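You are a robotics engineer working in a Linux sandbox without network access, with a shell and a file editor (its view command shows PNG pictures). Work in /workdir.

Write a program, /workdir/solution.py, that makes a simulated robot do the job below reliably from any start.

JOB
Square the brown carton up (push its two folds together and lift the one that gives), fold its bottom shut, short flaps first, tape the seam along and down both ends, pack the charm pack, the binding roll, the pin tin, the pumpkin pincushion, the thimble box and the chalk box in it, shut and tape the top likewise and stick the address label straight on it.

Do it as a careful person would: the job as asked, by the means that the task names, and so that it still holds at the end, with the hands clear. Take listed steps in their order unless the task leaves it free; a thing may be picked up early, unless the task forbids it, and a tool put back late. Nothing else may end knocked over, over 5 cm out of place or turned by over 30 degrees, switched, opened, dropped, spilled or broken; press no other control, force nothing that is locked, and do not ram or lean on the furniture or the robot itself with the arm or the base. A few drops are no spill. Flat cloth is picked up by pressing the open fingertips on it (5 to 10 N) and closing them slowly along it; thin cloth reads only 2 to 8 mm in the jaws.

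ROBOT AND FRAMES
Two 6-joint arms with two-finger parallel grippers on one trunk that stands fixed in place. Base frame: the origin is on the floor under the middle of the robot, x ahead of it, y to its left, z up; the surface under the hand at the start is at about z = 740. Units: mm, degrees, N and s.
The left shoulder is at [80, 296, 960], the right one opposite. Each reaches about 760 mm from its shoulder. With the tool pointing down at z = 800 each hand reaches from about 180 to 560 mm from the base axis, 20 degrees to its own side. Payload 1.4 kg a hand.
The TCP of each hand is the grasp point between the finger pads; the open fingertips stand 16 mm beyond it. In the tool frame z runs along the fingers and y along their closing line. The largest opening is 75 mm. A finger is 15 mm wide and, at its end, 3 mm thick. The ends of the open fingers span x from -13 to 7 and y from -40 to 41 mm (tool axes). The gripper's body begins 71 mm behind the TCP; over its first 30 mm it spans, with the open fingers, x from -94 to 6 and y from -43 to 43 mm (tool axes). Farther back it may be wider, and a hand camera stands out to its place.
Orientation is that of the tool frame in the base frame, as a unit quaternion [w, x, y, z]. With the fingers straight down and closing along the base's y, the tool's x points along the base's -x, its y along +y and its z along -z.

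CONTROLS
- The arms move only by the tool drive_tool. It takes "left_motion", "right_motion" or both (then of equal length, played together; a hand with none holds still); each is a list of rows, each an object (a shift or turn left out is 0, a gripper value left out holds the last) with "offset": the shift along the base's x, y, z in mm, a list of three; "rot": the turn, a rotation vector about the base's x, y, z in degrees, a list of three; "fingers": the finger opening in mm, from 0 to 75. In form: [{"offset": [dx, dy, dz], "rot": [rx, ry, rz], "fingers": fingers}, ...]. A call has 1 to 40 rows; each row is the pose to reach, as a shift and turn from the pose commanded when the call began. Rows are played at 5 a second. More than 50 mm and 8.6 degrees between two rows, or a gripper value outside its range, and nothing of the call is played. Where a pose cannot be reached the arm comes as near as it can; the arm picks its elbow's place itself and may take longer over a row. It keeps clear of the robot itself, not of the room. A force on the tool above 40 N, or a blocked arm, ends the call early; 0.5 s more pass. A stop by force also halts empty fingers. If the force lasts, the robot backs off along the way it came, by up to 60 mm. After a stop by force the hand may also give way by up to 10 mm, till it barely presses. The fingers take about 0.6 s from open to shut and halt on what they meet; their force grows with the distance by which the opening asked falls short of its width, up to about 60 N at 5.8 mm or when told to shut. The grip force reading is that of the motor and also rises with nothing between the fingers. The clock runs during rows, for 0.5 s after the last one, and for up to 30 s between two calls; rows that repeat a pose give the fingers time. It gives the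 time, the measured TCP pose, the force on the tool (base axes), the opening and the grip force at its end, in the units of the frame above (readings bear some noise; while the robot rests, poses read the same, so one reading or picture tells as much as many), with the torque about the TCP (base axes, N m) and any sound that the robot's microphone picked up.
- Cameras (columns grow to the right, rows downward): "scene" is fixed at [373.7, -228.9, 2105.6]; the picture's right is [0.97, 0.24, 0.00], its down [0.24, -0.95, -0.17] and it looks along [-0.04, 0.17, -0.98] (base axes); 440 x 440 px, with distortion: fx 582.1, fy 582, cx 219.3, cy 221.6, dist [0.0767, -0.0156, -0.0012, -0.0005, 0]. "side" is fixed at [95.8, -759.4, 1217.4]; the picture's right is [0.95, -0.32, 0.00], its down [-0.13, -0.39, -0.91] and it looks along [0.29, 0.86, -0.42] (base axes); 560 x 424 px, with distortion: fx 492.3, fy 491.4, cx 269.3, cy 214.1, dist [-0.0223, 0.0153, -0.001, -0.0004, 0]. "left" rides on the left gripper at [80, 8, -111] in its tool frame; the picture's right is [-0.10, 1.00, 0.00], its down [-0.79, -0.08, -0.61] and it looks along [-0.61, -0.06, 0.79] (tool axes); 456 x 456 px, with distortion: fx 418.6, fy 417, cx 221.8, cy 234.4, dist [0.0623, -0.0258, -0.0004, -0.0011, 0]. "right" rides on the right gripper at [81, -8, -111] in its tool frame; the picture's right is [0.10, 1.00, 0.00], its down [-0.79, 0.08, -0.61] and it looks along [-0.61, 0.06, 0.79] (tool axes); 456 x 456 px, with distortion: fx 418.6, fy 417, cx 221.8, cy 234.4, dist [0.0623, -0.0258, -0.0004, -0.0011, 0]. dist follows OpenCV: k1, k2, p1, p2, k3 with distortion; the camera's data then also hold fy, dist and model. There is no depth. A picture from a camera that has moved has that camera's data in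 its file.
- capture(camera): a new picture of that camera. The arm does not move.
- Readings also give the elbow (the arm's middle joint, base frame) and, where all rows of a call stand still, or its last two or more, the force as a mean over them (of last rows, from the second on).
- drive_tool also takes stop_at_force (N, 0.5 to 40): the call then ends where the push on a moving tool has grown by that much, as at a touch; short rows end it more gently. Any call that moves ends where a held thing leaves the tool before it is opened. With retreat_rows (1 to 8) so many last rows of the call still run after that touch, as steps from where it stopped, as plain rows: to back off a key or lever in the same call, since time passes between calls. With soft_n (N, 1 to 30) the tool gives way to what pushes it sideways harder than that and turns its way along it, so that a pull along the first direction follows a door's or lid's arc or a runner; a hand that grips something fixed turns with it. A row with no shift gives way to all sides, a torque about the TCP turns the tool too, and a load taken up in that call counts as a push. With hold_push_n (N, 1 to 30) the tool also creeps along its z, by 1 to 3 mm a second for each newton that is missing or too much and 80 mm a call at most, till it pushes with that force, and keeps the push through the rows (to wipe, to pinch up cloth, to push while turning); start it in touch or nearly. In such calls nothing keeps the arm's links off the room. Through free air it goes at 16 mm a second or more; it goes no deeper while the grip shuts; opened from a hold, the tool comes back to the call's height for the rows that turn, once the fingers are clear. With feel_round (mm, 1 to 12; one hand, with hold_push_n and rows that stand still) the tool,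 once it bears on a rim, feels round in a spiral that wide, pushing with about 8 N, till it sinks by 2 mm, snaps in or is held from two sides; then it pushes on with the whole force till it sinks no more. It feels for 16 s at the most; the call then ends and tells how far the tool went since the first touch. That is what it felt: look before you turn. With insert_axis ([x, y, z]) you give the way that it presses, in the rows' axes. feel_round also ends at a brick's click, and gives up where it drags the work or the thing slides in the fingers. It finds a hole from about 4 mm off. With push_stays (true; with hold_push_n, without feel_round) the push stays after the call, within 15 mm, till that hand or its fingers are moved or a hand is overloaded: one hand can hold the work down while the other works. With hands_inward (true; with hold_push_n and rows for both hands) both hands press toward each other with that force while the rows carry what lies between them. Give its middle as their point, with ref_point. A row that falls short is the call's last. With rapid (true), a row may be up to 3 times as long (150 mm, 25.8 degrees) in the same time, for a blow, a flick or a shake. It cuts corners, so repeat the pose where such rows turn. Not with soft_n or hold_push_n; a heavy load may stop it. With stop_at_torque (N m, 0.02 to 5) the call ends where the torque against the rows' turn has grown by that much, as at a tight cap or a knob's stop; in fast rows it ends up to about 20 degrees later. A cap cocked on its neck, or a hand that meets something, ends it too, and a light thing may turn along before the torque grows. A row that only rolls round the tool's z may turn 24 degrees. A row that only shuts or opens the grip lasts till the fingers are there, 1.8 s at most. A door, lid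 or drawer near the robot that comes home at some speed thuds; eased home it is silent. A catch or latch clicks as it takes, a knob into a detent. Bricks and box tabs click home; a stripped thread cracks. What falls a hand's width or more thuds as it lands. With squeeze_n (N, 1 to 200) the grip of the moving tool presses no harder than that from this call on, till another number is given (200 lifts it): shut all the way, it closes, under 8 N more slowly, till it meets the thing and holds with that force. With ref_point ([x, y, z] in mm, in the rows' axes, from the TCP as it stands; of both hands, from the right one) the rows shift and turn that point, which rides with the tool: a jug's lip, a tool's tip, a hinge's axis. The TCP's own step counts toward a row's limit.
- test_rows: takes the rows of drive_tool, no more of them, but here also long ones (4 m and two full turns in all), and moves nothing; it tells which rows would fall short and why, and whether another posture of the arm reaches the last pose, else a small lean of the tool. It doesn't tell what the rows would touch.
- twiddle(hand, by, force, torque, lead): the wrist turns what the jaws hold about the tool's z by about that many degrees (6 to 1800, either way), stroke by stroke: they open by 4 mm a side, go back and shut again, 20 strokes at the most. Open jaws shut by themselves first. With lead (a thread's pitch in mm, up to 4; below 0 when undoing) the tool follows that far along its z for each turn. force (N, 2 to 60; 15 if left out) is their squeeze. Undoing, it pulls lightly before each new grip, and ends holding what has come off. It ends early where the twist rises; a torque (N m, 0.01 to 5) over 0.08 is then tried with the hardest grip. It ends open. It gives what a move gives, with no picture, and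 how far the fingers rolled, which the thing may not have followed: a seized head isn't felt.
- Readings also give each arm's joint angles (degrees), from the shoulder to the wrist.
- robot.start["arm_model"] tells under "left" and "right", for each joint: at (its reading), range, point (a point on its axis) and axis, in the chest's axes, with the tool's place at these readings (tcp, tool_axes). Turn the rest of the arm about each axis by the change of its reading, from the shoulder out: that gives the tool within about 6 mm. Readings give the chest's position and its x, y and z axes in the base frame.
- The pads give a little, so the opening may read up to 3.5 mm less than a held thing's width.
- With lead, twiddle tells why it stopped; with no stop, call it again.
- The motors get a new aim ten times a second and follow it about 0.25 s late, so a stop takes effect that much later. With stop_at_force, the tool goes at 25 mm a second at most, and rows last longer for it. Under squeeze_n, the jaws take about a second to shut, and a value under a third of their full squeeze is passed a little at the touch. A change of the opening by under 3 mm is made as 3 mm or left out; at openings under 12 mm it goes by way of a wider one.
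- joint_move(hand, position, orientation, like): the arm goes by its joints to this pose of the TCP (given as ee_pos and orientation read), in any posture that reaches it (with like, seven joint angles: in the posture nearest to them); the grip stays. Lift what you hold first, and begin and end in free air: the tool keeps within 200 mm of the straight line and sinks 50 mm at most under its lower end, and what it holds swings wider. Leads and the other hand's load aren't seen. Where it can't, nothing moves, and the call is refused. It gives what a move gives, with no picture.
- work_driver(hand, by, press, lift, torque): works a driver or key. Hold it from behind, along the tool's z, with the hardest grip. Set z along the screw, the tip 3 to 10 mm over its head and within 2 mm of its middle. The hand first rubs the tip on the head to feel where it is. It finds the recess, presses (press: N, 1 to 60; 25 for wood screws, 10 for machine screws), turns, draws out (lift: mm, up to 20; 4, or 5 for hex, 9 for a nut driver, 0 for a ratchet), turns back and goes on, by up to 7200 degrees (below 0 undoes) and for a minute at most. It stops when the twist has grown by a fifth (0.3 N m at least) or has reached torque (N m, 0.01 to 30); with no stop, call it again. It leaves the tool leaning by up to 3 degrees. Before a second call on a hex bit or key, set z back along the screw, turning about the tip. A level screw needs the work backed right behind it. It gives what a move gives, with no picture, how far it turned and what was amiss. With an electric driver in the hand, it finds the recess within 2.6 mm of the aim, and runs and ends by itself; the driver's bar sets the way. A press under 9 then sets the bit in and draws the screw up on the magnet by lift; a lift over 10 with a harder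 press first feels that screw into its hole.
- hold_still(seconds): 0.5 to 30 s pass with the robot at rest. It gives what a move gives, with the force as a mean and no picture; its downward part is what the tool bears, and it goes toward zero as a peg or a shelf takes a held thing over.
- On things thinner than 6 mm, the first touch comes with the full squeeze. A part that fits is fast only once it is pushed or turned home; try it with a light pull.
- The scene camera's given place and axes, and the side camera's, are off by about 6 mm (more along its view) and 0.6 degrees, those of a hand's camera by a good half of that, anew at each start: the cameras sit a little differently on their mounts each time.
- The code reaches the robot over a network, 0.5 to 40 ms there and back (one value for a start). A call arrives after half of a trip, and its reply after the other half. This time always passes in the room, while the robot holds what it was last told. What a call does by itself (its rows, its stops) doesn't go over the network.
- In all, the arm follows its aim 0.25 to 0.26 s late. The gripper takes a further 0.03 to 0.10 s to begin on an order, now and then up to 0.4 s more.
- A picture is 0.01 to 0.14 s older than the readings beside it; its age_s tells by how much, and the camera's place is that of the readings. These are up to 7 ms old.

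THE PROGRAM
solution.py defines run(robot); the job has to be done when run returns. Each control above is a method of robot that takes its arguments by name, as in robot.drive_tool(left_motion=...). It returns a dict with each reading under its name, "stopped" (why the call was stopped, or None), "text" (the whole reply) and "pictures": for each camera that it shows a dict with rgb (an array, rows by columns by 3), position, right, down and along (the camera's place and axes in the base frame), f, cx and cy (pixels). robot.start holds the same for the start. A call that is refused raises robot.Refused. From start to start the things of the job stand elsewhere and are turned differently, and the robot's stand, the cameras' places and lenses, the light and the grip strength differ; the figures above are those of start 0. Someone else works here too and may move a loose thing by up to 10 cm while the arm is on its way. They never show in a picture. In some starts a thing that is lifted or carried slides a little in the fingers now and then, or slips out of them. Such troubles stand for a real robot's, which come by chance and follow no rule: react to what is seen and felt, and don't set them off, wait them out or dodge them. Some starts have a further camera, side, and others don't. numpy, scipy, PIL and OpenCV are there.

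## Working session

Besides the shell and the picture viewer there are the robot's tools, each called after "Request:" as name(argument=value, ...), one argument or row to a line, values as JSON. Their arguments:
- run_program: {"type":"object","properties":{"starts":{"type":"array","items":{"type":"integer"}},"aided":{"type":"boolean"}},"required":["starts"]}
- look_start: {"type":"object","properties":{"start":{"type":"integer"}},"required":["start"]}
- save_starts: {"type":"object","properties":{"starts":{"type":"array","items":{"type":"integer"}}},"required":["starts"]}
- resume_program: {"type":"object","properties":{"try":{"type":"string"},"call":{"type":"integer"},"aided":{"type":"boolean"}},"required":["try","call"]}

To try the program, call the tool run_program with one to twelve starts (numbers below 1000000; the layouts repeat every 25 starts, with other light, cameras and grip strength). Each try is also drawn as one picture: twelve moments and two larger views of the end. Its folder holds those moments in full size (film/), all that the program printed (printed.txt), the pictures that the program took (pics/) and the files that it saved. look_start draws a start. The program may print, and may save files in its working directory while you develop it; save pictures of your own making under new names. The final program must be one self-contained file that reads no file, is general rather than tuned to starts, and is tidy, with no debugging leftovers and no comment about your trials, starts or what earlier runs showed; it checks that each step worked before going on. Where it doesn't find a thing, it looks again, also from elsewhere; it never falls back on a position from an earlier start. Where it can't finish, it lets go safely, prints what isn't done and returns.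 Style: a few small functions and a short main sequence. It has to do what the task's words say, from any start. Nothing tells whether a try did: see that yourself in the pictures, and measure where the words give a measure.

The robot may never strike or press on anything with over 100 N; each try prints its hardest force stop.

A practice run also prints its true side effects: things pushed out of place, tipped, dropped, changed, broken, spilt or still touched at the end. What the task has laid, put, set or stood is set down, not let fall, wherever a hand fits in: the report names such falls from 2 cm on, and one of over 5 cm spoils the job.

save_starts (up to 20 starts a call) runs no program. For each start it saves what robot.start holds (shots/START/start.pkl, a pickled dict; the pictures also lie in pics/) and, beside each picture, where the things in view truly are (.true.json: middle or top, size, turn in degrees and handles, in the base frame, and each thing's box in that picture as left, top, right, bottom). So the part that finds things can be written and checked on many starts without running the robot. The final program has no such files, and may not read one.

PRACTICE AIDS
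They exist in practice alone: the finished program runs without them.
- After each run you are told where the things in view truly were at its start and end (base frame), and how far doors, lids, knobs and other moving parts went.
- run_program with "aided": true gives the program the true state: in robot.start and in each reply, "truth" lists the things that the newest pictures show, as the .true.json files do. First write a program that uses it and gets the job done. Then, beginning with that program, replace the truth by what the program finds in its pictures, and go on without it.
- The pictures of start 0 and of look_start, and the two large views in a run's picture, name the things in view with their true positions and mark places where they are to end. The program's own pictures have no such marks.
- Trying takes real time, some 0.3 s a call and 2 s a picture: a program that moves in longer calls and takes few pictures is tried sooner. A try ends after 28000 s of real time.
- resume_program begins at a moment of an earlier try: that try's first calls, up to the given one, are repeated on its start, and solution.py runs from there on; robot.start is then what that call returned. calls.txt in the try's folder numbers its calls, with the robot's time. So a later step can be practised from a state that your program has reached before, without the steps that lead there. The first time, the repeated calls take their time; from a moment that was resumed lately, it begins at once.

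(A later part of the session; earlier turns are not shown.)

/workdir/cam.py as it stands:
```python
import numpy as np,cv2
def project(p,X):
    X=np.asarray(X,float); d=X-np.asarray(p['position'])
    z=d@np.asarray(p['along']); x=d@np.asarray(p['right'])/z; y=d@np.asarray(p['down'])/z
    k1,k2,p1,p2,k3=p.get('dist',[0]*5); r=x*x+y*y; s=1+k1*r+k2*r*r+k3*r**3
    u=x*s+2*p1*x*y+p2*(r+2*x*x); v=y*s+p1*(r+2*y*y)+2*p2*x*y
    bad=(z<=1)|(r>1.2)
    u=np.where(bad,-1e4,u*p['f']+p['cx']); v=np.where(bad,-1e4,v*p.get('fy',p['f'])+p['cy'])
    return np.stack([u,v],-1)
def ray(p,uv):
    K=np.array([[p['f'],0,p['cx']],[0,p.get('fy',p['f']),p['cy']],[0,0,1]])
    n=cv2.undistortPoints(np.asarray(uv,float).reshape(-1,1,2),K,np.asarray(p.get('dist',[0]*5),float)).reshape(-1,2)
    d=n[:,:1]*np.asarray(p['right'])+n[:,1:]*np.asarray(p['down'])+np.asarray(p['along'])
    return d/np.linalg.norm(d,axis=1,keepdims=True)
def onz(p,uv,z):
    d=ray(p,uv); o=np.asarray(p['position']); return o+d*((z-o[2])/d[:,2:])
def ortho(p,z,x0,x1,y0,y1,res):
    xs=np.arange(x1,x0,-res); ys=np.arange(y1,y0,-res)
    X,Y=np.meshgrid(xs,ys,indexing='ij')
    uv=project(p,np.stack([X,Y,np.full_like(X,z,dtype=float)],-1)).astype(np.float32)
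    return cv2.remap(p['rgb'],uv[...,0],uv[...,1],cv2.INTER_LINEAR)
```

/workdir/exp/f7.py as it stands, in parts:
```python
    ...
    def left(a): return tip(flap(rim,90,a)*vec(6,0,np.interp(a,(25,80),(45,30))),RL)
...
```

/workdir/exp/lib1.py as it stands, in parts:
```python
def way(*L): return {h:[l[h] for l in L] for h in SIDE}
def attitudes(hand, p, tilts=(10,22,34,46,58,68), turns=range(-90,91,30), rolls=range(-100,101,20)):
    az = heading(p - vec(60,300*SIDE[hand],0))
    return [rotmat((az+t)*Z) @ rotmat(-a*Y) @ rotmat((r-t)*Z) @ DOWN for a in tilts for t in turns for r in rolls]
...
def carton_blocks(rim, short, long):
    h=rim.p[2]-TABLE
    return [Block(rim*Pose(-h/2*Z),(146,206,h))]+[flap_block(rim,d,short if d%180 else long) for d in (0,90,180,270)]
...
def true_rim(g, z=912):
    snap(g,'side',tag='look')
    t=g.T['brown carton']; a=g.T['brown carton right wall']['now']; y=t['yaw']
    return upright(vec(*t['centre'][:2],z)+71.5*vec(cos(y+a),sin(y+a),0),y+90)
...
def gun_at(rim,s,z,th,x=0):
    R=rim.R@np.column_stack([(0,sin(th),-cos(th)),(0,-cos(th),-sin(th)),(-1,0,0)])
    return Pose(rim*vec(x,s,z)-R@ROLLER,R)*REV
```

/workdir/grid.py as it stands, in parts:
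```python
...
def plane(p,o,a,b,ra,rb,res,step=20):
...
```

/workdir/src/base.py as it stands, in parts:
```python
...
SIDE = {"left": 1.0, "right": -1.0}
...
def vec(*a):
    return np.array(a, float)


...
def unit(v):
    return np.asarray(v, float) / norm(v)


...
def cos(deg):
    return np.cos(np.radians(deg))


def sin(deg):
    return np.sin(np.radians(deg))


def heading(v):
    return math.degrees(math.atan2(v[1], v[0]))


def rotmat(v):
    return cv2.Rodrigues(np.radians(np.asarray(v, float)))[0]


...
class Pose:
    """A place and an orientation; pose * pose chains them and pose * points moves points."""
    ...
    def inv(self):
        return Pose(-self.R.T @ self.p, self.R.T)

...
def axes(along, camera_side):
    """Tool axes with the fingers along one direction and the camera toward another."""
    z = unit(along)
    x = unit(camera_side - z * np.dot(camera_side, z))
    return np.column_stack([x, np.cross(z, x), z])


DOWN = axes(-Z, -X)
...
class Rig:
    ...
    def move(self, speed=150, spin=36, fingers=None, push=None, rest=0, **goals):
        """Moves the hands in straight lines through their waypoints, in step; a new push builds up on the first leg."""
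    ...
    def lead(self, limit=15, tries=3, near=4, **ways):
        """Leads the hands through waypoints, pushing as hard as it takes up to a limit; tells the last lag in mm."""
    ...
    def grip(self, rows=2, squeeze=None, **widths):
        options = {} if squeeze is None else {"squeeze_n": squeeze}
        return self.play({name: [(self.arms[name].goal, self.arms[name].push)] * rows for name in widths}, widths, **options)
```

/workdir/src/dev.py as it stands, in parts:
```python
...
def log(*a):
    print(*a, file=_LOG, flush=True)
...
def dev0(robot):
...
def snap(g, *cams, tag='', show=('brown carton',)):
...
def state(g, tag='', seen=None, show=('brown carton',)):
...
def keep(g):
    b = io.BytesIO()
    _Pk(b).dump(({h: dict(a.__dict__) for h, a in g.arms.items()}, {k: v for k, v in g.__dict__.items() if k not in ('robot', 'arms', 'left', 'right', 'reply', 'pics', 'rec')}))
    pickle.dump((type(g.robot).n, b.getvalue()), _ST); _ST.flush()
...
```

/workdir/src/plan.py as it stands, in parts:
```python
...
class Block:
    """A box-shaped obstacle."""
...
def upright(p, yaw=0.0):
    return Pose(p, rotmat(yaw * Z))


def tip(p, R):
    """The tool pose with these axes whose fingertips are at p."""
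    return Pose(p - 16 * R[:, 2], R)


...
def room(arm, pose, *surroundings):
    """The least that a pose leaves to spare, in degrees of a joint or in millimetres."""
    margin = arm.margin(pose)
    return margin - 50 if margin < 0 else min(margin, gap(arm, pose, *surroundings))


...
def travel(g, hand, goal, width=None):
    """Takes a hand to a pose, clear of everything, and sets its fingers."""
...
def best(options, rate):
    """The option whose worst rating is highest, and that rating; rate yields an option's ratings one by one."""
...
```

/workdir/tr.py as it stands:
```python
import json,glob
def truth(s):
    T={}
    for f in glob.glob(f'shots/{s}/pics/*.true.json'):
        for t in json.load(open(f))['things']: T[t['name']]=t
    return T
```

View /workdir/v/a.png

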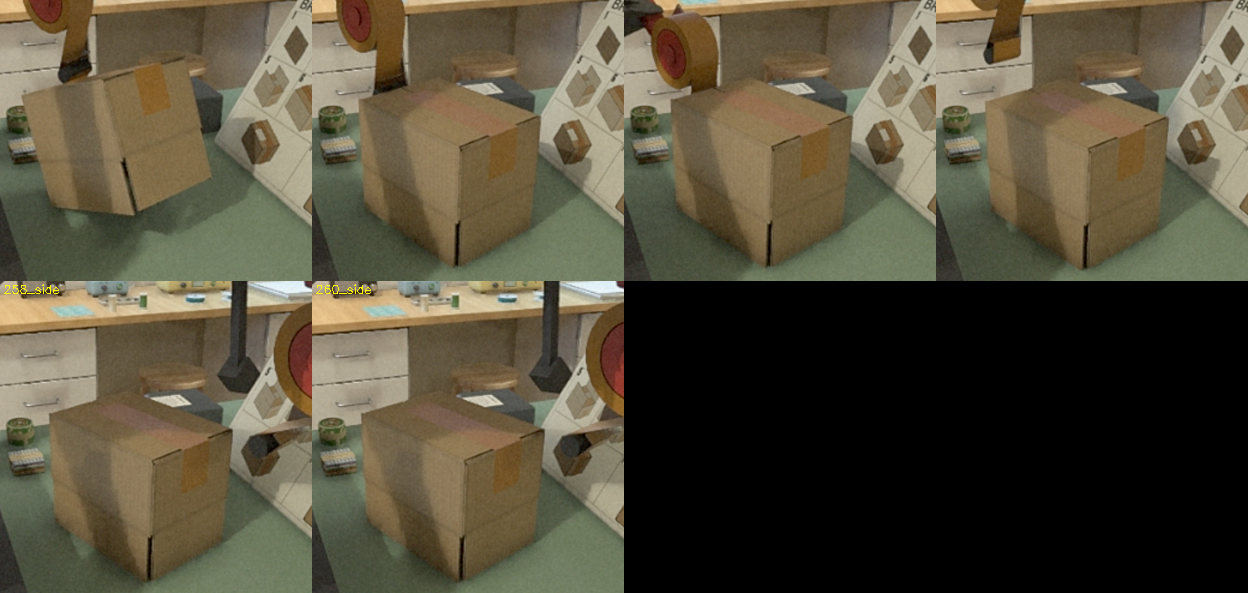

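View /workdir/runs/043_start0/pics/262_left.png

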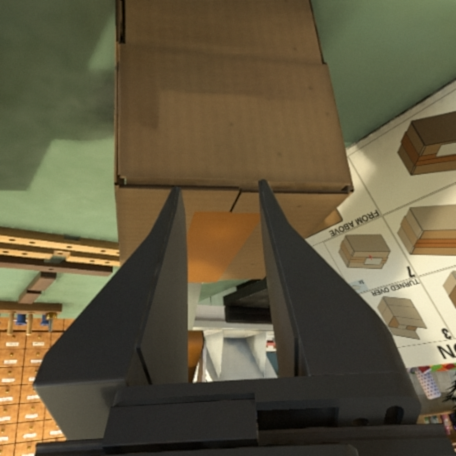

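```bash
cd /workdir
cat > exp/t9.py <<'E'
def run(robot):
    g = dev0(robot); rim=g.rim; T=rim.R[:,1]; r=g.right
    def st(tag,pic=0):
        t=g.reply['t']; (snap(g,'side',tag=tag) if pic else 0); log(tag,rim.inv()*(r.pose*r.point),np.round(r.force@rim.R),t)
    def rip(): return 'rip' in g.reply['text'].replace('grip','')
    for th in(0,25,45):
        g.move(right=[gun_at(rim,-120,-42,th)],speed=60)
        for f in(.7,1.5,3,4.5):
            g.move(right=gun_at(rim,-113,-42,th),push=dict(right=f*T),rest=2); ok=rip(); st('th%d f%.1f'%(th,f))
            if ok: break
        if ok: break
    g.move(right=[gun_at(rim,-135,-42,th),gun_at(rim,-135,-10,0)],speed=60); st('off',1)
    g.move(right=[gun_at(rim,-135,-40,th),gun_at(rim,-115,-40,th)],speed=60)
    for z in(-32,-24,-16,-8,0):
        g.move(right=gun_at(rim,-113,z,th),push=dict(right=max(f,2)*T),speed=40); st('z%d'%z)
    g.move(right=[gun_at(rim,-108,12,th),gun_at(rim,-92,14,th),gun_at(rim,-92,14,0)],speed=40); st('corner',1)
    for s,f in((-85,1),(-70,1),(-55,1),(-45,2),(-35,2),(-25,3),(-15,3),(-5,4),(5,4),(15,5),(25,5)):
        g.move(right=gun_at(rim,s,14,0),push=dict(right=-f*Z),speed=40); st('s%d f%d'%(s,f),s in(-55,-35,-15,25))
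    g.move(left=g.left.goal); g.move(left=[g.left.goal+30*Z])
    g.things={}; travel(g,'left',Pose((230,480,990),DOWN))
    g.move(right=gun_at(rim,25,14,-55),push=dict(right=-4*Z),speed=40,spin=20); st('turned',1)
    for s in(35,45,55,65,75,85,95):
        g.move(right=gun_at(rim,s,14,-55),push=dict(right=-4*Z),speed=40); st('s%d'%s,s in(65,95))
    g.move(right=gun_at(rim,95,14,-55));g.move(right=gun_at(rim,110,50,-55)); st('up',1)
    keep(g)
E
./mk exp/lib1.py exp/t9.py @041:174
```

```text
runs/041_start0
```

Request:
resume_program(
  try="041_start0",
  call=174,
  aided=true,
)

```text
start 0: the program ran to its end; ended at 398 s after 46 calls; force stops 0; side effects: order gun is still touched; picture: runs/044_start0/film.png
truly, at the start (base frame, mm): brown carton middle [348.0, -25.0, 742.0], turned -90.0 degrees; charm pack middle [253.0, 155.0, 752.0], turned -90.0 degrees; brown carton inside top [303.0, -25.0, 813.0], turned -90.0 degrees; binding roll middle [266.0, 282.0, 759.0], turned 173.0 degrees; pin tin middle [343.0, 155.0, 750.0], turned -90.0 degrees; pumpkin pincushion middle [458.0, 222.0, 756.0], turned -61.0 degrees; thimble box middle [541.0, 300.0, 756.0], turned -100.0 degrees; chalk box middle [433.0, 312.0, 750.0], turned -172.0 degrees; address label middle [531.0, 205.0, 815.0], turned -90.0 degrees; brown carton left bottom flap middle [266.0, 5.0, 748.0], turned to 0.0 degrees (shut 90.0, open 0.0); brown carton front bottom flap middle [262.0, -25.0, 742.0], turned to 0.0 degrees (shut 90.0, open 0.0); brown carton left wall middle [348.0, 5.0, 748.0], turned to 2.0 degrees (shut 90.0, open 0.0); brown carton back bottom flap middle [262.0, -165.0, 751.0], turned to 0.0 degrees (shut 90.0, open 0.0);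 brown carton left top flap middle [430.0, 5.0, 748.0], turned to 0.0 degrees (shut 90.0, open 0.0); brown carton back wall middle [348.0, -165.0, 751.0], turned to 178.0 degrees (shut 90.0, open 0.0); brown carton front top flap middle [434.0, -25.0, 742.0], turned to 0.0 degrees (shut 90.0, open 0.0)
truly, at the end (base frame, mm): brown carton middle [294.0, -104.0, 861.0], turned -69.0 degrees; charm pack middle [253.0, 161.0, 752.0], turned -90.0 degrees; brown carton inside top [361.0, -78.0, 906.0], turned -69.0 degrees; binding roll middle [266.0, 282.0, 759.0], turned 173.0 degrees; pin tin middle [343.0, 155.0, 750.0], turned -90.0 degrees; pumpkin pincushion middle [458.0, 222.0, 756.0], turned -61.0 degrees; thimble box middle [541.0, 300.0, 756.0], turned -100.0 degrees; chalk box middle [433.0, 312.0, 750.0], turned -172.0 degrees; address label middle [531.0, 205.0, 815.0], turned -90.0 degrees; red tape gun middle [289.0, 102.0, 1081.0], turned -68.0 degrees; brown carton left bottom flap middle [337.0, -17.0, 908.0], turned to 90.0 degrees (shut 90.0, open 0.0); brown carton left wall middle [324.0, 17.0, 861.0], turned to 89.7 degrees (shut 90.0, open 0.0); brown carton front bottom flap middle [327.0, -91.0, 912.0], turned to 90.3 degrees (shut 90.0, open 0.0); brown carton back bottom flap middle [395.0, -65.0, 912.0], turned to 89.8 degrees (shut 90.0, open 0.0); brown carton back wall middle [428.0, -52.0, 861.0], turned to 90.3 degrees (shut 90.0, open 0.0); brown carton right bottom flap middle [385.0, -140.0, 908.0], turned to 90.0 degrees (shut 90.0, open 0.0)
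truly, parts that move: brown carton left bottom flap turns from 90 (shut) to 0 (open) degrees: 0 at the start, 0 to 90 on the way, 90 at the end; brown carton front bottom flap turns from 90 (shut) to 0 (open) degrees: 0 at the start, 0 to 90.4 on the way, 90.3 at the end; brown carton left wall turns from 90 (shut) to 0 (open) degrees: 2 at the start, 2 to 89.7 on the way, 89.7 at the end; brown carton back bottom flap turns from 90 (shut) to 0 (open) degrees: 0 at the start, 0 to 89.8 on the way, 89.8 at the end; brown carton left top flap turns from 90 (shut) to 0 (open) degrees: 0 at the start, 0 to 0 on the way, 0 at the end; brown carton back wall turns from 90 (shut) to 0 (open) degrees: 178 at the start, 90.3 to 178 on the way, 90.3 at the end; brown carton front top flap turns from 90 (shut) to 0 (open) degrees: 0 at the start, 0 to 0 on the way, 0 at the end; brown carton right bottom flap turns from 90 (shut) to 0 (open) degrees: 90 at the start, 90 to 90 on the way, 90 at the end
```

```bash
cd /workdir; ./lg | grep -v '^#' | cut -c1-170; ./crop '*side' 210 130 170 170 1.6 5 1
```

```text
runs/044_start0/
th0 f0.7 [   2.3 -114.2  -39.2] [-1. -2. -4.] 343.1
th0 f1.5 [   3.2 -113.6  -38.7] [ 1. -2. -4.] 344.6
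  #178 drive_tool None ['heard: rip']
th0 f3.0 [   3.  -112.5  -38.6] [-1. -3. -4.] 346.1
off [   2.2 -136.3   -8.9] [ 0.  0. -5.] 348.2
z-32 [   2.1 -110.8  -30.4] [-3. -1. -6.] 351.7
z-24 [   0.5 -110.3  -23.9] [ 0. -4. -5.] 352.8
z-16 [   0.4 -109.8  -16.9] [-0. -2. -5.] 353.9
z-8 [   0.4 -110.1   -7.6] [ 0. -2. -6.] 355.1
z0 [   0.1 -110.1   -0.3] [ 2. -4. -4.] 356.2
corner [  4.7 -92.6  18.9] [-1. -0. -5.] 358.5
s-85 f1 [  5.1 -85.8  18.5] [ 1. -1. -3.] 359.9
s-70 f1 [  4.5 -71.2  18.5] [-0. -0. -3.] 361.2
s-55 f1 [  4.1 -55.9  18.6] [-0.  0. -2.] 362.5
s-45 f2 [  5.  -45.5  18. ] [-1. -1. -1.] 363.8
s-35 f2 [  3.8 -36.9  17.9] [-1. -0. -3.] 365.1
s-25 f3 [  3.6 -27.   17.3] [1. 1. 0.] 366.6
  #197 drive_tool None ['heard: snap']
s-15 f3 [  2.5 -17.7  17.1] [-1. -1. -2.] 367.9
  #199 drive_tool None ['heard: rip']
s-5 f4 [ 2.6 -8.3 16.9] [-0. -1.  0.] 369.3
s5 f4 [ 4.   0.4 17. ] [ 1. -1. -1.] 370.6
  #201 drive_tool None ['heard: rip']
s15 f5 [ 2.4  9.  16.5] [-0. -1.  0.] 371.9
  #202 drive_tool None ['heard: rip']
s25 f5 [ 2.4 20.9 16.5] [-2. -2. -0.] 373.2
turned [ 4.9 28.5 18.4] [-1. -1.  1.] 385.8
s35 [ 2.7 32.3 18.5] [-2. -1.  1.] 387.1
  #210 drive_tool None ['heard: rip']
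s45 [ 0.5 41.6 18.3] [-1. -2.  1.] 388.4
s55 [-0.6 50.3 18.4] [-1. -2.  0.] 389.8
  #212 drive_tool None ['heard: rip']
s65 [-0.3 60.3 18.2] [-1. -1. -1.] 391.1
  #214 drive_tool None ['heard: rip']
s75 [ 0.2 69.4 18.3] [-1. -2.  0.] 392.4
s85 [-0.7 80.2 18. ] [-3. -3.  1.] 393.7
  #216 drive_tool None ['heard: rip']
s95 [-0.4 88.9 18.3] [-1. -2.  1.] 395.0
up [  1.7 108.   51.7] [-0. -0. -5.] 397.5
```

View /workdir/v/a.png

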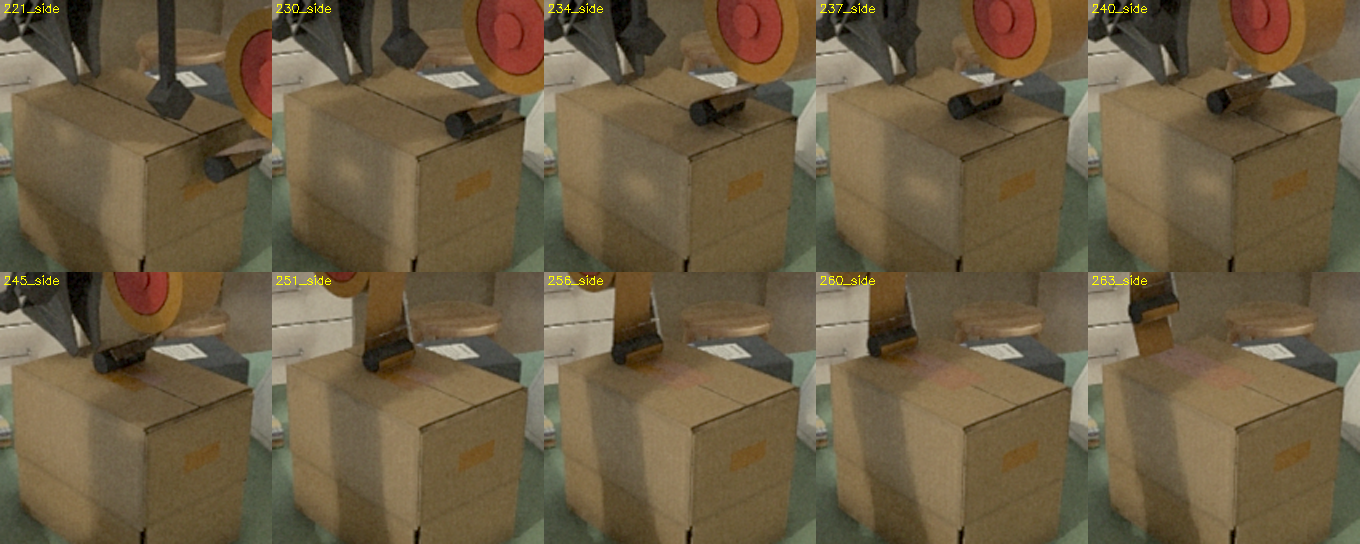

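```bash
cd /workdir
cat > exp/u1.py <<'E'
def run(robot):
    g = dev0(robot); r=g.right; r.point=vec(0,0,16)
    rim=true_rim(g); T=rim.R[:,1]; g.things={'carton':carton_blocks(rim,90,90)}
    gun1=upright((420,-400,769),62)
    travel(g,'right',gun1*REV+80*Z); g.move(right=gun1*REV+2*Z,speed=60); r.load=(0,0*Z); r.held=np.zeros((0,4)); g.move(right=gun1*REV+2*Z)
    g.grip(right=55); g.move(right=gun1*REV+100*Z)
    def spot(h,out,z,x=-10): return rim*vec(x,SIDE[h]*(103+out),z-172)
    disc=[Block(rim*Pose((-10,0,-60)),(250,206,300))]
    R={}
    for h in SIDE:
        R[h],v=best(attitudes(h,spot(h,0,80)),lambda R:(room(g.arms[h],tip(spot(h,0,z),R),0,[],disc) for z in(80,140))); log(h,v,R[h][:,2]@rim.R,R[h][:,0]@rim.R)
    def at(out,z): return {h:tip(spot(h,out,z),R[h]) for h in SIDE}
    for h in SIDE: travel(g,h,at(30,80)[h],0)
    g.lead(**way(at(10,80)),near=2); g.move(**at(3,80),speed=30)
    P={h:-SIDE[h]*4*T for h in SIDE}
    g.move(**at(3,80),push=P); snap(g,'side',tag='clamp')
    for z in(92,102,112,122,135):
        g.move(**at(3,z),push=P,speed=20,rest=3); snap(g,'side',tag='z%d'%z)
    for z in(110,95): g.move(**at(3,z),push=P,speed=20); snap(g,'side',tag='z%d'%z)
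    g.move(**at(3,95)); g.move(**at(30,95)); snap(g,'side',tag='off')
    keep(g)
E
./mk exp/lib1.py exp/u1.py @043:218
```

```text
runs/043_start0
```

Request:
resume_program(
  try="043_start0",
  call=218,
  aided=true,
)

```text
start 0: the program ran to its end; ended at 467 s after 32 calls; force stops 0; side effects: none; picture: runs/045_start0/film.png
truly, at the start (base frame, mm): brown carton middle [348.0, -25.0, 742.0], turned -90.0 degrees; charm pack middle [253.0, 155.0, 752.0], turned -90.0 degrees; brown carton inside top [303.0, -25.0, 813.0], turned -90.0 degrees; binding roll middle [266.0, 282.0, 759.0], turned 173.0 degrees; pin tin middle [343.0, 155.0, 750.0], turned -90.0 degrees; pumpkin pincushion middle [458.0, 222.0, 756.0], turned -61.0 degrees; thimble box middle [541.0, 300.0, 756.0], turned -100.0 degrees; chalk box middle [433.0, 312.0, 750.0], turned -172.0 degrees; address label middle [531.0, 205.0, 815.0], turned -90.0 degrees; brown carton left bottom flap middle [266.0, 5.0, 748.0], turned to 0.0 degrees (shut 90.0, open 0.0); brown carton front bottom flap middle [262.0, -25.0, 742.0], turned to 0.0 degrees (shut 90.0, open 0.0); brown carton left wall middle [348.0, 5.0, 748.0], turned to 2.0 degrees (shut 90.0, open 0.0); brown carton back bottom flap middle [262.0, -165.0, 751.0], turned to 0.0 degrees (shut 90.0, open 0.0); brown carton left top flap middle [430.0, 5.0, 748.0], turned to 0.0 degrees (shut 90.0, open 0.0); brown carton back wall middle [348.0, -165.0, 751.0], turned to 178.0 degrees (shut 90.0, open 0.0); brown carton front top flap middle [434.0, -25.0, 742.0], turned to 0.0 degrees (shut 90.0, open 0.0)
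truly, at the end (base frame, mm): brown carton middle [373.0, -82.0, 885.0], turned -69.0 degrees; charm pack middle [253.0, 161.0, 752.0], turned -90.0 degrees; binding roll middle [266.0, 282.0, 759.0], turned 173.0 degrees; pumpkin pincushion middle [458.0, 222.0, 756.0], turned -61.0 degrees; thimble box middle [541.0, 300.0, 756.0], turned -100.0 degrees; chalk box middle [433.0, 312.0, 750.0], turned -172.0 degrees; address label middle [531.0, 205.0, 815.0], turned -90.0 degrees; brown carton left wall middle [336.0, 13.0, 813.0], turned to 89.7 degrees (shut 90.0, open 0.0); brown carton right wall middle [410.0, -177.0, 813.0], turned to 89.7 degrees (shut 90.0, open 0.0); brown carton right top flap middle [333.0, -207.0, 814.0], turned to 0.0 degrees (shut 90.0, open 0.0); brown carton left top flap middle [259.0, -18.0, 813.0], turned to 1.2 degrees (shut 90.0, open 0.0); brown carton left bottom flap middle [392.0, -3.0, 814.0], turned to 89.9 degrees (shut 90.0, open 0.0); brown carton front top flap middle [292.0, -113.0, 885.0], turned to -0.0 degrees (shut 90.0, open 0.0); brown carton front bottom flap middle [420.0, -63.0, 850.0], turned to 90.2 degrees (shut 90.0, open 0.0); red tape gun middle [425.0, -395.0, 770.0], turned 62.0 degrees; brown carton back bottom flap middle [420.0, -64.0, 777.0], turned to 90.0 degrees (shut 90.0, open 0.0)
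truly, parts that move: brown carton left bottom flap turns from 90 (shut) to 0 (open) degrees: 0 at the start, 0 to 90 on the way, 89.9 at the end; brown carton front bottom flap turns from 90 (shut) to 0 (open) degrees: 0 at the start, 0 to 90.4 on the way, 90.2 at the end; brown carton left wall turns from 90 (shut) to 0 (open) degrees: 2 at the start, 2 to 89.7 on the way, 89.7 at the end; brown carton back bottom flap turns from 90 (shut) to 0 (open) degrees: 0 at the start, 0 to 90 on the way, 90 at the end; brown carton left top flap turns from 90 (shut) to 0 (open) degrees: 0 at the start, 0 to 1.2 on the way, 1.2 at the end; brown carton back wall turns from 90 (shut) to 0 (open) degrees: 178 at the start, 90.3 to 178 on the way, 90.4 at the end; brown carton front top flap turns from 90 (shut) to 0 (open) degrees: 0 at the start, -0.1 to 0 on the way, -0 at the end; brown carton right bottom flap turns from 90 (shut) to 0 (open) degrees: 90 at the start, 89.9 to 90 on the way, 89.9 at the end
```

```bash
cd /workdir; ./lg | cut -c1-170; ./crop '*side' 170 80 280 280 .95 5 1
```

```text
runs/045_start0/
#219 look l [261 73 979] e[0 1 -1] F[0 1 -1] w28 | r [450 -315 1156] e[0 1 1] F[-1 -1 -4] w22 carton[ 296 -112  861] y-68 t90
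left 25.907137229587903 [-0.2 -0.8 -0.5] [-1.   0.   0.3]
right 22.11649121876161 [ 0.5  0.7 -0.5] [-0.9  0.5 -0.1]
#233 clamp l [311 22 828] e[0 0 -1] F[-3 3 0] w1 | r [388 -201 829] e[-2 1 0] F[1 -4 0] w0 carton[ 296 -112  862] y-68 t90 RB=90 RW=89
#235 z92 l [313 22 838] e[2 0 -2] F[-1 3 0] w1 | r [389 -201 839] e[-2 0 -2] F[2 -3 -1] w0 carton[ 299 -110  870] y-69 t94
#237 z102 l [312 22 848] e[1 0 -3] F[0 3 -1] w1 | r [388 -200 849] e[-2 1 -1] F[1 -4 -2] w0 carton[ 303 -108  886] y-69 t100
#239 z112 l [312 23 857] e[1 1 -3] F[-1 4 0] w1 | r [388 -200 859] e[-2 1 -2] F[0 -3 -1] w0 carton[ 308 -105  899] y-68 t107 LB=89 RB=89
#241 z122 l [311 23 867] e[0 1 -3] F[-1 3 -1] w1 | r [388 -199 868] e[-2 2 -2] F[2 -4 0] w0 carton[ 314 -102  912] y-69 t115
#243 z135 l [311 23 879] e[0 1 -5] F[-1 3 -2] w1 | r [388 -199 881] e[-2 2 -3] F[1 -2 -2] w0 carton[371 -80 886] y-69 t180 FB=90
#245 z110 l [313 22 859] e[2 0 1] F[-1 3 0] w1 | r [391 -201 862] e[1 0 4] F[2 -3 1] w0 carton[373 -82 885] y-69 t180
#247 z95 l [313 21 844] e[2 -1 0] F[-2 5 1] w1 | r [391 -201 847] e[1 0 4] F[2 -3 1] w0 
#250 off l [300 47 841] e[-1 -1 -2] F[0 0 0] w1 | r [399 -225 844] e[-2 1 1] F[-3 1 -1] w0 
```

View /workdir/v/a.png

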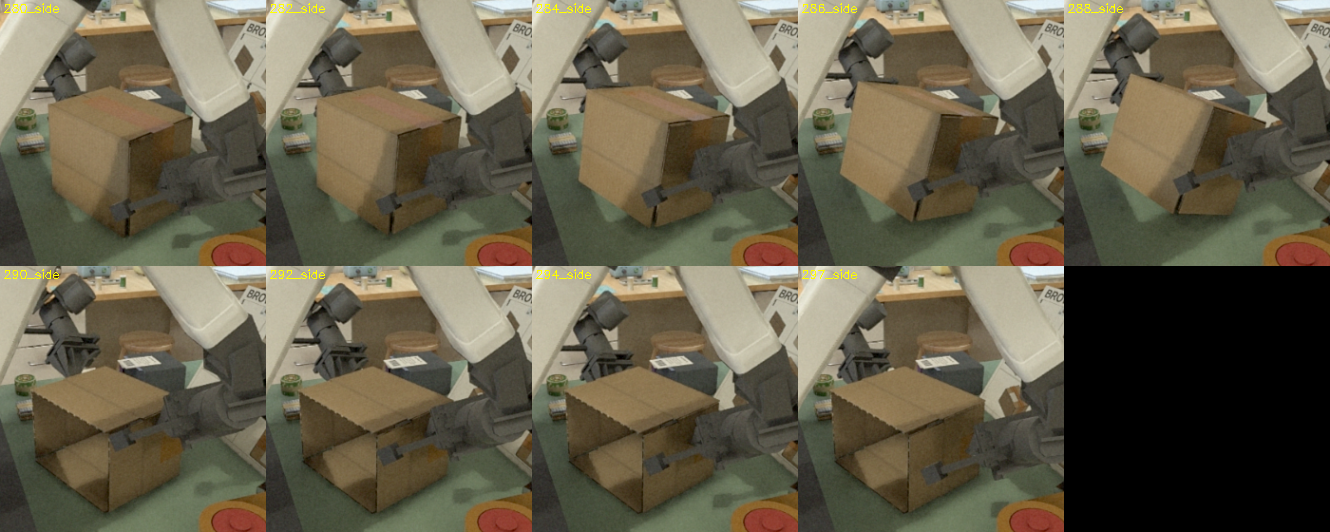

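```bash
cd /workdir; cat > exp/u2.py <<'E'
def run(robot):
    g = dev0(robot); B={h:g.arms[h].goal for h in SIDE}; P={h:g.arms[h].push*2.5 for h in SIDE}
    def at(z): return {h:B[h]+(z-80)*Z for h in SIDE}
    g.move(**at(80),push=P); snap(g,'side',tag='clamp')
    for z in(110,120,126,132,140):
        g.move(**at(z),push=P,speed=20,rest=2); snap(g,'side',tag='z%d'%z)
    for z in(115,95): g.move(**at(z),push=P,speed=20); snap(g,'side',tag='z%d'%z)
    g.move(**at(95)); g.move(**{h:at(95)[h]+-3*P[h] for h in SIDE}); snap(g,'side',tag='off')
    keep(g)
E
./mk exp/lib1.py exp/u2.py @045:233
```

```text
runs/045_start0
```

Request:
resume_program(
  try="045_start0",
  call=233,
  aided=true,
)

```text
start 0: the program ran to its end; ended at 468 s after 19 calls; force stops 0; side effects: none; picture: runs/046_start0/film.png
truly, at the start (base frame, mm): brown carton middle [348.0, -25.0, 742.0], turned -90.0 degrees; charm pack middle [253.0, 155.0, 752.0], turned -90.0 degrees; brown carton inside top [303.0, -25.0, 813.0], turned -90.0 degrees; binding roll middle [266.0, 282.0, 759.0], turned 173.0 degrees; pin tin middle [343.0, 155.0, 750.0], turned -90.0 degrees; pumpkin pincushion middle [458.0, 222.0, 756.0], turned -61.0 degrees; thimble box middle [541.0, 300.0, 756.0], turned -100.0 degrees; chalk box middle [433.0, 312.0, 750.0], turned -172.0 degrees; address label middle [531.0, 205.0, 815.0], turned -90.0 degrees; brown carton left bottom flap middle [266.0, 5.0, 748.0], turned to 0.0 degrees (shut 90.0, open 0.0); brown carton front bottom flap middle [262.0, -25.0, 742.0], turned to 0.0 degrees (shut 90.0, open 0.0); brown carton left wall middle [348.0, 5.0, 748.0], turned to 2.0 degrees (shut 90.0, open 0.0); brown carton back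 bottom flap middle [262.0, -165.0, 751.0], turned to 0.0 degrees (shut 90.0, open 0.0); brown carton left top flap middle [430.0, 5.0, 748.0], turned to 0.0 degrees (shut 90.0, open 0.0); brown carton back wall middle [348.0, -165.0, 751.0], turned to 178.0 degrees (shut 90.0, open 0.0); brown carton front top flap middle [434.0, -25.0, 742.0], turned to 0.0 degrees (shut 90.0, open 0.0)
truly, at the end (base frame, mm): brown carton middle [292.0, -111.0, 861.0], turned -70.0 degrees; charm pack middle [253.0, 161.0, 752.0], turned -90.0 degrees; brown carton inside top [359.0, -86.0, 906.0], turned -70.0 degrees; binding roll middle [266.0, 282.0, 759.0], turned 173.0 degrees; pumpkin pincushion middle [458.0, 222.0, 756.0], turned -61.0 degrees; thimble box middle [541.0, 300.0, 756.0], turned -100.0 degrees; chalk box middle [433.0, 312.0, 750.0], turned -172.0 degrees; address label middle [531.0, 205.0, 815.0], turned -90.0 degrees; brown carton right wall middle [395.0, -182.0, 861.0], turned to 89.6 degrees (shut 90.0, open 0.0); brown carton left wall middle [325.0, 9.0, 861.0], turned to 89.6 degrees (shut 90.0, open 0.0); brown carton left top flap middle [325.0, 9.0, 779.0], turned to 1.2 degrees (shut 90.0, open 0.0); brown carton right top flap middle [395.0, -182.0, 779.0], turned to -0.0 degrees (shut 90.0, open 0.0); brown carton right bottom flap middle [383.0, -148.0, 908.0], turned to 89.9 degrees (shut 90.0, open 0.0); brown carton left bottom flap middle [337.0, -24.0, 908.0], turned to 89.9 degrees (shut 90.0, open 0.0); red tape gun middle [425.0, -395.0, 770.0], turned 62.0 degrees; brown carton front bottom flap middle [326.0, -98.0, 912.0], turned to 90.2 degrees (shut 90.0, open 0.0)
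truly, parts that move: brown carton left bottom flap turns from 90 (shut) to 0 (open) degrees: 0 at the start, 0 to 90 on the way, 89.9 at the end; brown carton front bottom flap turns from 90 (shut) to 0 (open) degrees: 0 at the start, 0 to 90.3 on the way, 90.2 at the end; brown carton left wall turns from 90 (shut) to 0 (open) degrees: 2 at the start, 2 to 89.6 on the way, 89.6 at the end; brown carton back bottom flap turns from 90 (shut) to 0 (open) degrees: 0 at the start, 0 to 90 on the way, 90 at the end; brown carton left top flap turns from 90 (shut) to 0 (open) degrees: 0 at the start, 0 to 1.2 on the way, 1.2 at the end; brown carton back wall turns from 90 (shut) to 0 (open) degrees: 178 at the start, 90.4 to 178 on the way, 90.4 at the end; brown carton front top flap turns from 90 (shut) to 0 (open) degrees: 0 at the start, -0.1 to 0 on the way, -0.1 at the end; brown carton right wall turns from 90 (shut) to 0 (open) degrees: 89.6 at the start, 89.6 to 89.6 on the way, 89.6 at the end
```

```bash
cd /workdir; ./lg | cut -c1-170; ./crop '*side' 170 80 280 280 .95 5 1
```

```text
runs/046_start0/
#235 clamp l [315 22 828] e[4 0 0] F[-3 8 -2] w0 | r [388 -199 830] e[-2 2 2] F[4 -10 -1] w0 carton[ 297 -110  862] y-69 t90
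#237 z110 l [313 23 856] e[2 1 -3] F[-3 8 -1] w0 | r [386 -199 857] e[-5 2 -2] F[4 -8 -1] w0 carton[ 295 -110  889] y-69 t90
#239 z120 l [314 24 865] e[3 1 -4] F[-4 7 -2] w0 | r [387 -199 868] e[-4 2 -1] F[4 -8 -1] w0 carton[ 295 -109  899] y-69 t90 LB=89 RB=89
#241 z126 l [313 23 870] e[2 1 -4] F[-3 9 -2] w0 | r [387 -199 873] e[-4 2 -1] F[4 -9 -2] w0 carton[ 295 -109  905] y-69 t90
#243 z132 l [313 23 876] e[2 1 -5] F[-4 9 -1] w0 | r [387 -198 879] e[-4 3 -2] F[5 -9 -1] w0 carton[ 295 -109  910] y-69 t90
#245 z140 l [312 23 883] e[1 1 -6] F[-3 8 -2] w0 | r [387 -198 887] e[-4 3 -2] F[3 -9 -1] w0 carton[ 294 -109  918] y-68 t90
#247 z115 l [314 23 861] e[3 1 -2] F[-3 9 0] w0 | r [388 -199 866] e[-2 3 3] F[3 -9 0] w0 carton[ 297 -109  897] y-68 t91
#249 z95 l [314 23 841] e[3 1 -2] F[-4 8 0] w0 | r [388 -199 847] e[-3 2 3] F[3 -8 0] w0 carton[ 297 -109  878] y-69 t91
#252 off l [299 49 841] e[-1 -1 -3] F[1 0 -2] w1 | r [402 -228 845] e[0 1 1] F[-1 1 1] w0 carton[ 292 -111  861] y-70 t90
```

View /workdir/v/a.png

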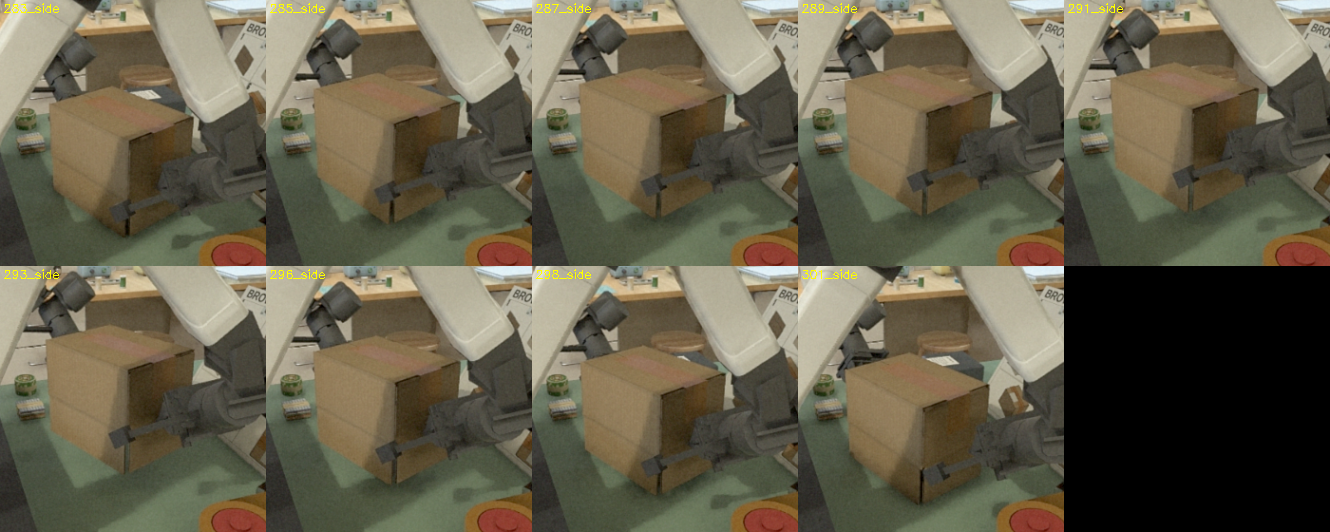

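```bash
cd /workdir; cat exp/f2.py exp/sq.py; cat lay.py | head -40
```

```text
def way(*L): return {h:[l[h] for l in L] for h in SIDE}
def standing(K, K1, lam, sig, cam):
    def hold(deep,a=0,up=0): return Pose((-121,0,72),rotmat(a*Y)) * tip(vec(deep,0,up), axes(vec(cos(sig),sin(sig),0), cam*vec(-sin(sig),cos(sig),0)))
    def tilted(M,r,foot): return M*Pose(foot,rotmat(r*Y))*Pose((-121,0,72))
    f0,f1=vec(121,0,-72),vec(-72,0,-121)
    return [K*hold(-20,lam,8),K*hold(25,lam,10),tilted(K,lam/2,f0)*hold(27,lam/2,23),tilted(K,lam,f0)*hold(28),tilted(K,lam,f0+15*Z)*hold(28),
      tilted(K1,70,f1+15*Z)*hold(28),tilted(K1,70,f1+Z)*hold(28),tilted(K1,90,f1)*hold(22,-20,-5),tilted(K1,90,f1)*hold(22,-20,-5)+50*Z]
def run(robot):
    g = dev0(robot)
    K=upright((386,-28,813),-3); K1=upright((400,-70,861),15)
    o,r=best(itertools.product((30,),range(-30,76,15),(1,-1)),lambda o:(room(g.right,p,30,[],[Block(K,(102,204,144))] if k<2 else ()) for k,p in enumerate(standing(K,K1,*o))))
    log(o,r)
    if r<2: return
    P=standing(K,K1,*o)
    g.swing(right=P[0]+70*Z,fingers=dict(right=50))
    g.move(right=P[:2],speed=80); snap(g,'side',tag='under')
    g.move(right=P[2:4],speed=60); state(g,'hooked')
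    g.grip(rows=4,right=0,squeeze=30); state(g,'gripped')
    for p in P[4:7]: g.move(right=p,speed=80); state(g)
    snap(g,'side')
    g.grip(right=35); g.move(right=P[7:],speed=60); snap(g,'side')
    def hands(z, half, lean=.6):
        return {h:K1*tip(vec(0,s*half,z), axes(vec(0,-s*lean,-1),-X)) for h,s in SIDE.items()}
    def flap(a,r=55): return hands(47+r*cos(a)+4*sin(a),100-r*sin(a)+4*cos(a))
    g.swing(**hands(170,140),fingers=dict(right=0))
    g.move(**flap(-25))
    for a in (0,20,-20,40,-10,65,0,90,20,115,50,135,60):
        b=getattr(g,'a',-25); g.a=a
        g.move(**way(*[flap(x) for x in np.linspace(b,a,5)[1:]]),speed=50); state(g,'f%d'%a)
        if a==135: snap(g,'side')
    snap(g,'side')
    keep(g)

def run(robot):
    g = dev0(robot)
    RL = axes(vec(0,-.8,-1), -X); RR = axes(vec(0,.1,-1), Y)
    def atl(*p): return Pose(vec(*p) - RL @ vec(0,0,16), RL)
    def at(*p): return Pose(vec(*p) - RR @ vec(0,0,16), RR)
    x = 325
    g.swing(left=atl(x, 90, 880), right=at(x, -280, 880), fingers=dict(left=0, right=20))
    zl, zr = 743.5, 746.5
    g.move(left=atl(x, 88, 746), right=at(x, -276, zr + 6), speed=80)
    g.move(left=atl(x, 78, zl), right=at(x, -268, zr + 6), push=dict(left=-2*Z)); state(g)
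    f = 18
    g.move(left=atl(x, 80, zl), right=at(x, -266, zr + 6), push=dict(left=vec(0,-f,-2-f*.2), right=f*Y)); state(g, 'push%d' % f)
    g.move(right=at(x, -264, zr + 30), push=dict(right=f*Y), speed=30); state(g, 'lift')
    def arc(a, r=140, out=4): return at(x, -121 - r * cos(a) - out, zr + r * sin(a))
    f = 6
    g.move(left=atl(x, 80, zl), right=arc(20), push=dict(left=vec(0,-f,-4), right=f*Y), speed=40); state(g, 'a20')
    g.move(right=arc(30), push=dict(right=f*Y), speed=40); state(g, 'a30')
    g.move(left=atl(x, 80, zl), right=arc(45, 135), push=dict(left=vec(0,-2,-4), right=2*Y), speed=40); state(g, 'a45')
    for a in (60, 75, 90):
        g.move(right=arc(a, 132), speed=60)
    g.robot.hold_still(seconds=30)
    g.move(right=g.right.goal + -110 * Y, speed=40); state(g, 'release after 30s')
    g.robot.hold_still(seconds=30); g.grip(right=60); state(g, 'after 30s more')
    # straddle the corner
    def strad(a):
        R = axes(vec(0, sin(110 - a / 2 - 30), -cos(110 - a / 2 - 30)), -X)
        return Pose(vec(345, -120 - 140 * cos(a), 746 + 140 * sin(a)) + R[:, 2] * 6, R)
    g.move(right=g.right.goal + vec(0, -30, 30)); g.swing(right=strad(45) + vec(0, -40, 20))
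    g.move(right=[strad(40) + vec(0, -40, 0), strad(45)]); snap(g, 'right')
    for a in (70, 90, 105):
        g.move(right=strad(a), push=dict(right=vec(0, 3, -4 if a > 80 else 0)), speed=60); state(g, 'a%d' % a)
    snap(g, 'right', 'side')
    g.move(right=strad(105), push=dict(right=vec(0, 1, -8)))
    g.move(left=[g.left.goal + vec(0, 20, 30), g.left.goal + vec(0, 170, 150)]); state(g, 'left away')
    for a in (120, 135, 145):
        g.move(right=strad(a), push=dict(right=vec(0, 0, -4)), speed=60); state(g, 'a%d' % a)
    snap(g, 'right', 'side')
    g.move(right=[strad(120), strad(100) + 40 * Z, strad(90) + 80 * Z], speed=60)
    snap(g, 'side'); keep(g)
import pickle,numpy as np,cv2
from cam import *
from tr import *
o=[]
for s in range(25):
    p=pickle.load(open(f'shots/{s}/start.pkl','rb'))['pictures']['scene']
    r=3.6
    im=ortho(p,750,0,900,-750,450,r)[:,:,::-1].copy(); im=(255*(im/255)**.7).astype('uint8')
    T=truth(s)
    for n,t in T.items():
        if 'size' in t and 'centre' in t:
            c=np.array(t['centre'][:2]);a=np.radians(t['yaw']);u=np.array([np.cos(a),np.sin(a)]);v=np.array([-u[1],u[0]]);w,h=np.array(t['size'][:2])/2
            P=[c+u*i*w+v*j*h for i,j in((1,1),(1,-1),(-1,-1),(-1,1))]
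            if n=='brown carton':P=[c+u*i+v*j*121 for i,j in((240,1),(240,-1),(-100,-1),(-100,1))]
            cv2.polylines(im,[np.array([[(450-q[1])/r,(900-q[0])/r] for q in P]).round().astype(int)],1,(0,255,255))
    for y in(300,-300):cv2.circle(im,(int((450-y)/r),int(840/r)),4,(0,0,255),-1)
    cv2.putText(im,str(s),(2,14),0,.5,(255,255,255),2);o.append(im)
cv2.imwrite('v/a.png',np.vstack([np.hstack(o[i:i+5]) for i in range(0,25,5)]))
```

```bash
cd /workdir
head -7 exp/f2.py | tail -6 >> exp/lib1.py
cat > exp/u3.py <<'E'
def run(robot):
    g = dev0(robot); B={h:g.arms[h].goal for h in SIDE}; P={h:g.arms[h].push*7/4 for h in SIDE}
    N=vec(cos(22),sin(22),0)
    def at(x,z,out=0): return {h:B[h]+((z-80)*Z+(x+10)*N-unit(P[h])*out) for h in SIDE}
    g.move(**at(-10,80)); g.move(**way(at(-10,80,10),at(-52,92,10),at(-52,92)),speed=50)
    g.move(**at(-52,92),push=P); snap(g,'side',tag='clamp')
    for x,z in((-35,130),(-15,152),(0,166),(0,140),(0,122)):
        g.move(**at(x,z),push=P,speed=25,rest=2); snap(g,'side',tag='z%d'%z)
    g.move(**at(0,122)); g.move(**at(0,122,40)); snap(g,'side',tag='off')
    t=g.T['brown carton']; K=upright(vec(*t['centre'][:2],813),t['yaw']+90); K1=upright((410,-80,861),45)
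    g.things={'carton':[Block(K*Pose((-35,0,0)),(172,206,146))]}
    travel(g,'left',Pose((230,480,990),DOWN))
    def S(lam,sig,cam):
        def hold(deep,a=0,up=0): return Pose((-121,0,72),rotmat(a*Y)) * tip(vec(deep,0,up), axes(vec(cos(sig),sin(sig),0), cam*vec(-sin(sig),cos(sig),0)))
        def tilted(M,r,foot): return M*Pose(foot,rotmat(r*Y))*Pose((-51,0,72))
        f0,f1=vec(51,0,-72),vec(-72,0,-121)
        return [K*hold(-20,lam,8),K*hold(25,lam,10),tilted(K,lam/2,f0)*hold(27,lam/2,23),tilted(K,lam,f0)*hold(28),tilted(K,lam,f0+15*Z)*hold(28),
          tilted(K1,70,f1+15*Z)*hold(28),tilted(K1,70,f1+Z)*hold(28),tilted(K1,90,f1)*hold(22,-20,-5),tilted(K1,90,f1)*hold(22,-20,-5)+50*Z]
    o,r=best(itertools.product((30,),range(-30,76,15),(1,-1)),lambda o:(room(g.right,p,30,[]) for k,p in enumerate(S(*o)))); log(o,r)
    P=S(*o)
    travel(g,'right',P[0]+30*Z,50)
    g.move(right=P[:2],speed=80); g.move(right=P[2:4],speed=60); g.grip(rows=4,right=0,squeeze=30); state(g,'gripped')
    g.move(right=P[4:7],speed=80); snap(g,'side')
    g.grip(right=35); g.move(right=P[7:],speed=60); snap(g,'side')
    keep(g)
E
./mk exp/lib1.py exp/u3.py @045:233; python lay.py; cp v/a.png v/lay.png
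```

```text
runs/045_start0Traceback (most recent call last):
    code = loader.source_to_code(source_bytes, dfile or file,
                                 _optimize=optimize)
  File "<frozen importlib._bootstrap_external>", line 1087, in source_to_code
  File "<frozen importlib._bootstrap>", line 488, in _call_with_frames_removed
  File "solution.py", line 566
    return [K*hold(-20,lam,8),K*hold(25,lam,10),tilted(K,lam/2,f0)*hold(27,lam/2,23),tilted(K,lam,f0)*hold(28),tilted(K,lam,f0+15*Z)*hold(28),
           ^
SyntaxError: '[' was never closed

During handling of the above exception, another exception occurred:

Traceback (most recent call last):
  File "/workdir/./mk", line 14, in <module>
    open('solution.py','w').write(s); py_compile.compile('solution.py',doraise=True)
                                      ~~~~~~~~~~~~~~~~~~^^^^^^^^^^^^^^^^^^^^^^^^^^^^
py_compile.PyCompileError:   File "solution.py", line 566
    return [K*hold(-20,lam,8),K*hold(25,lam,10),tilted(K,lam/2,f0)*hold(27,lam/2,23),tilted(K,lam,f0)*hold(28),tilted(K,lam,f0+15*Z)*hold(28),
           ^
SyntaxError: '[' was never closed
```

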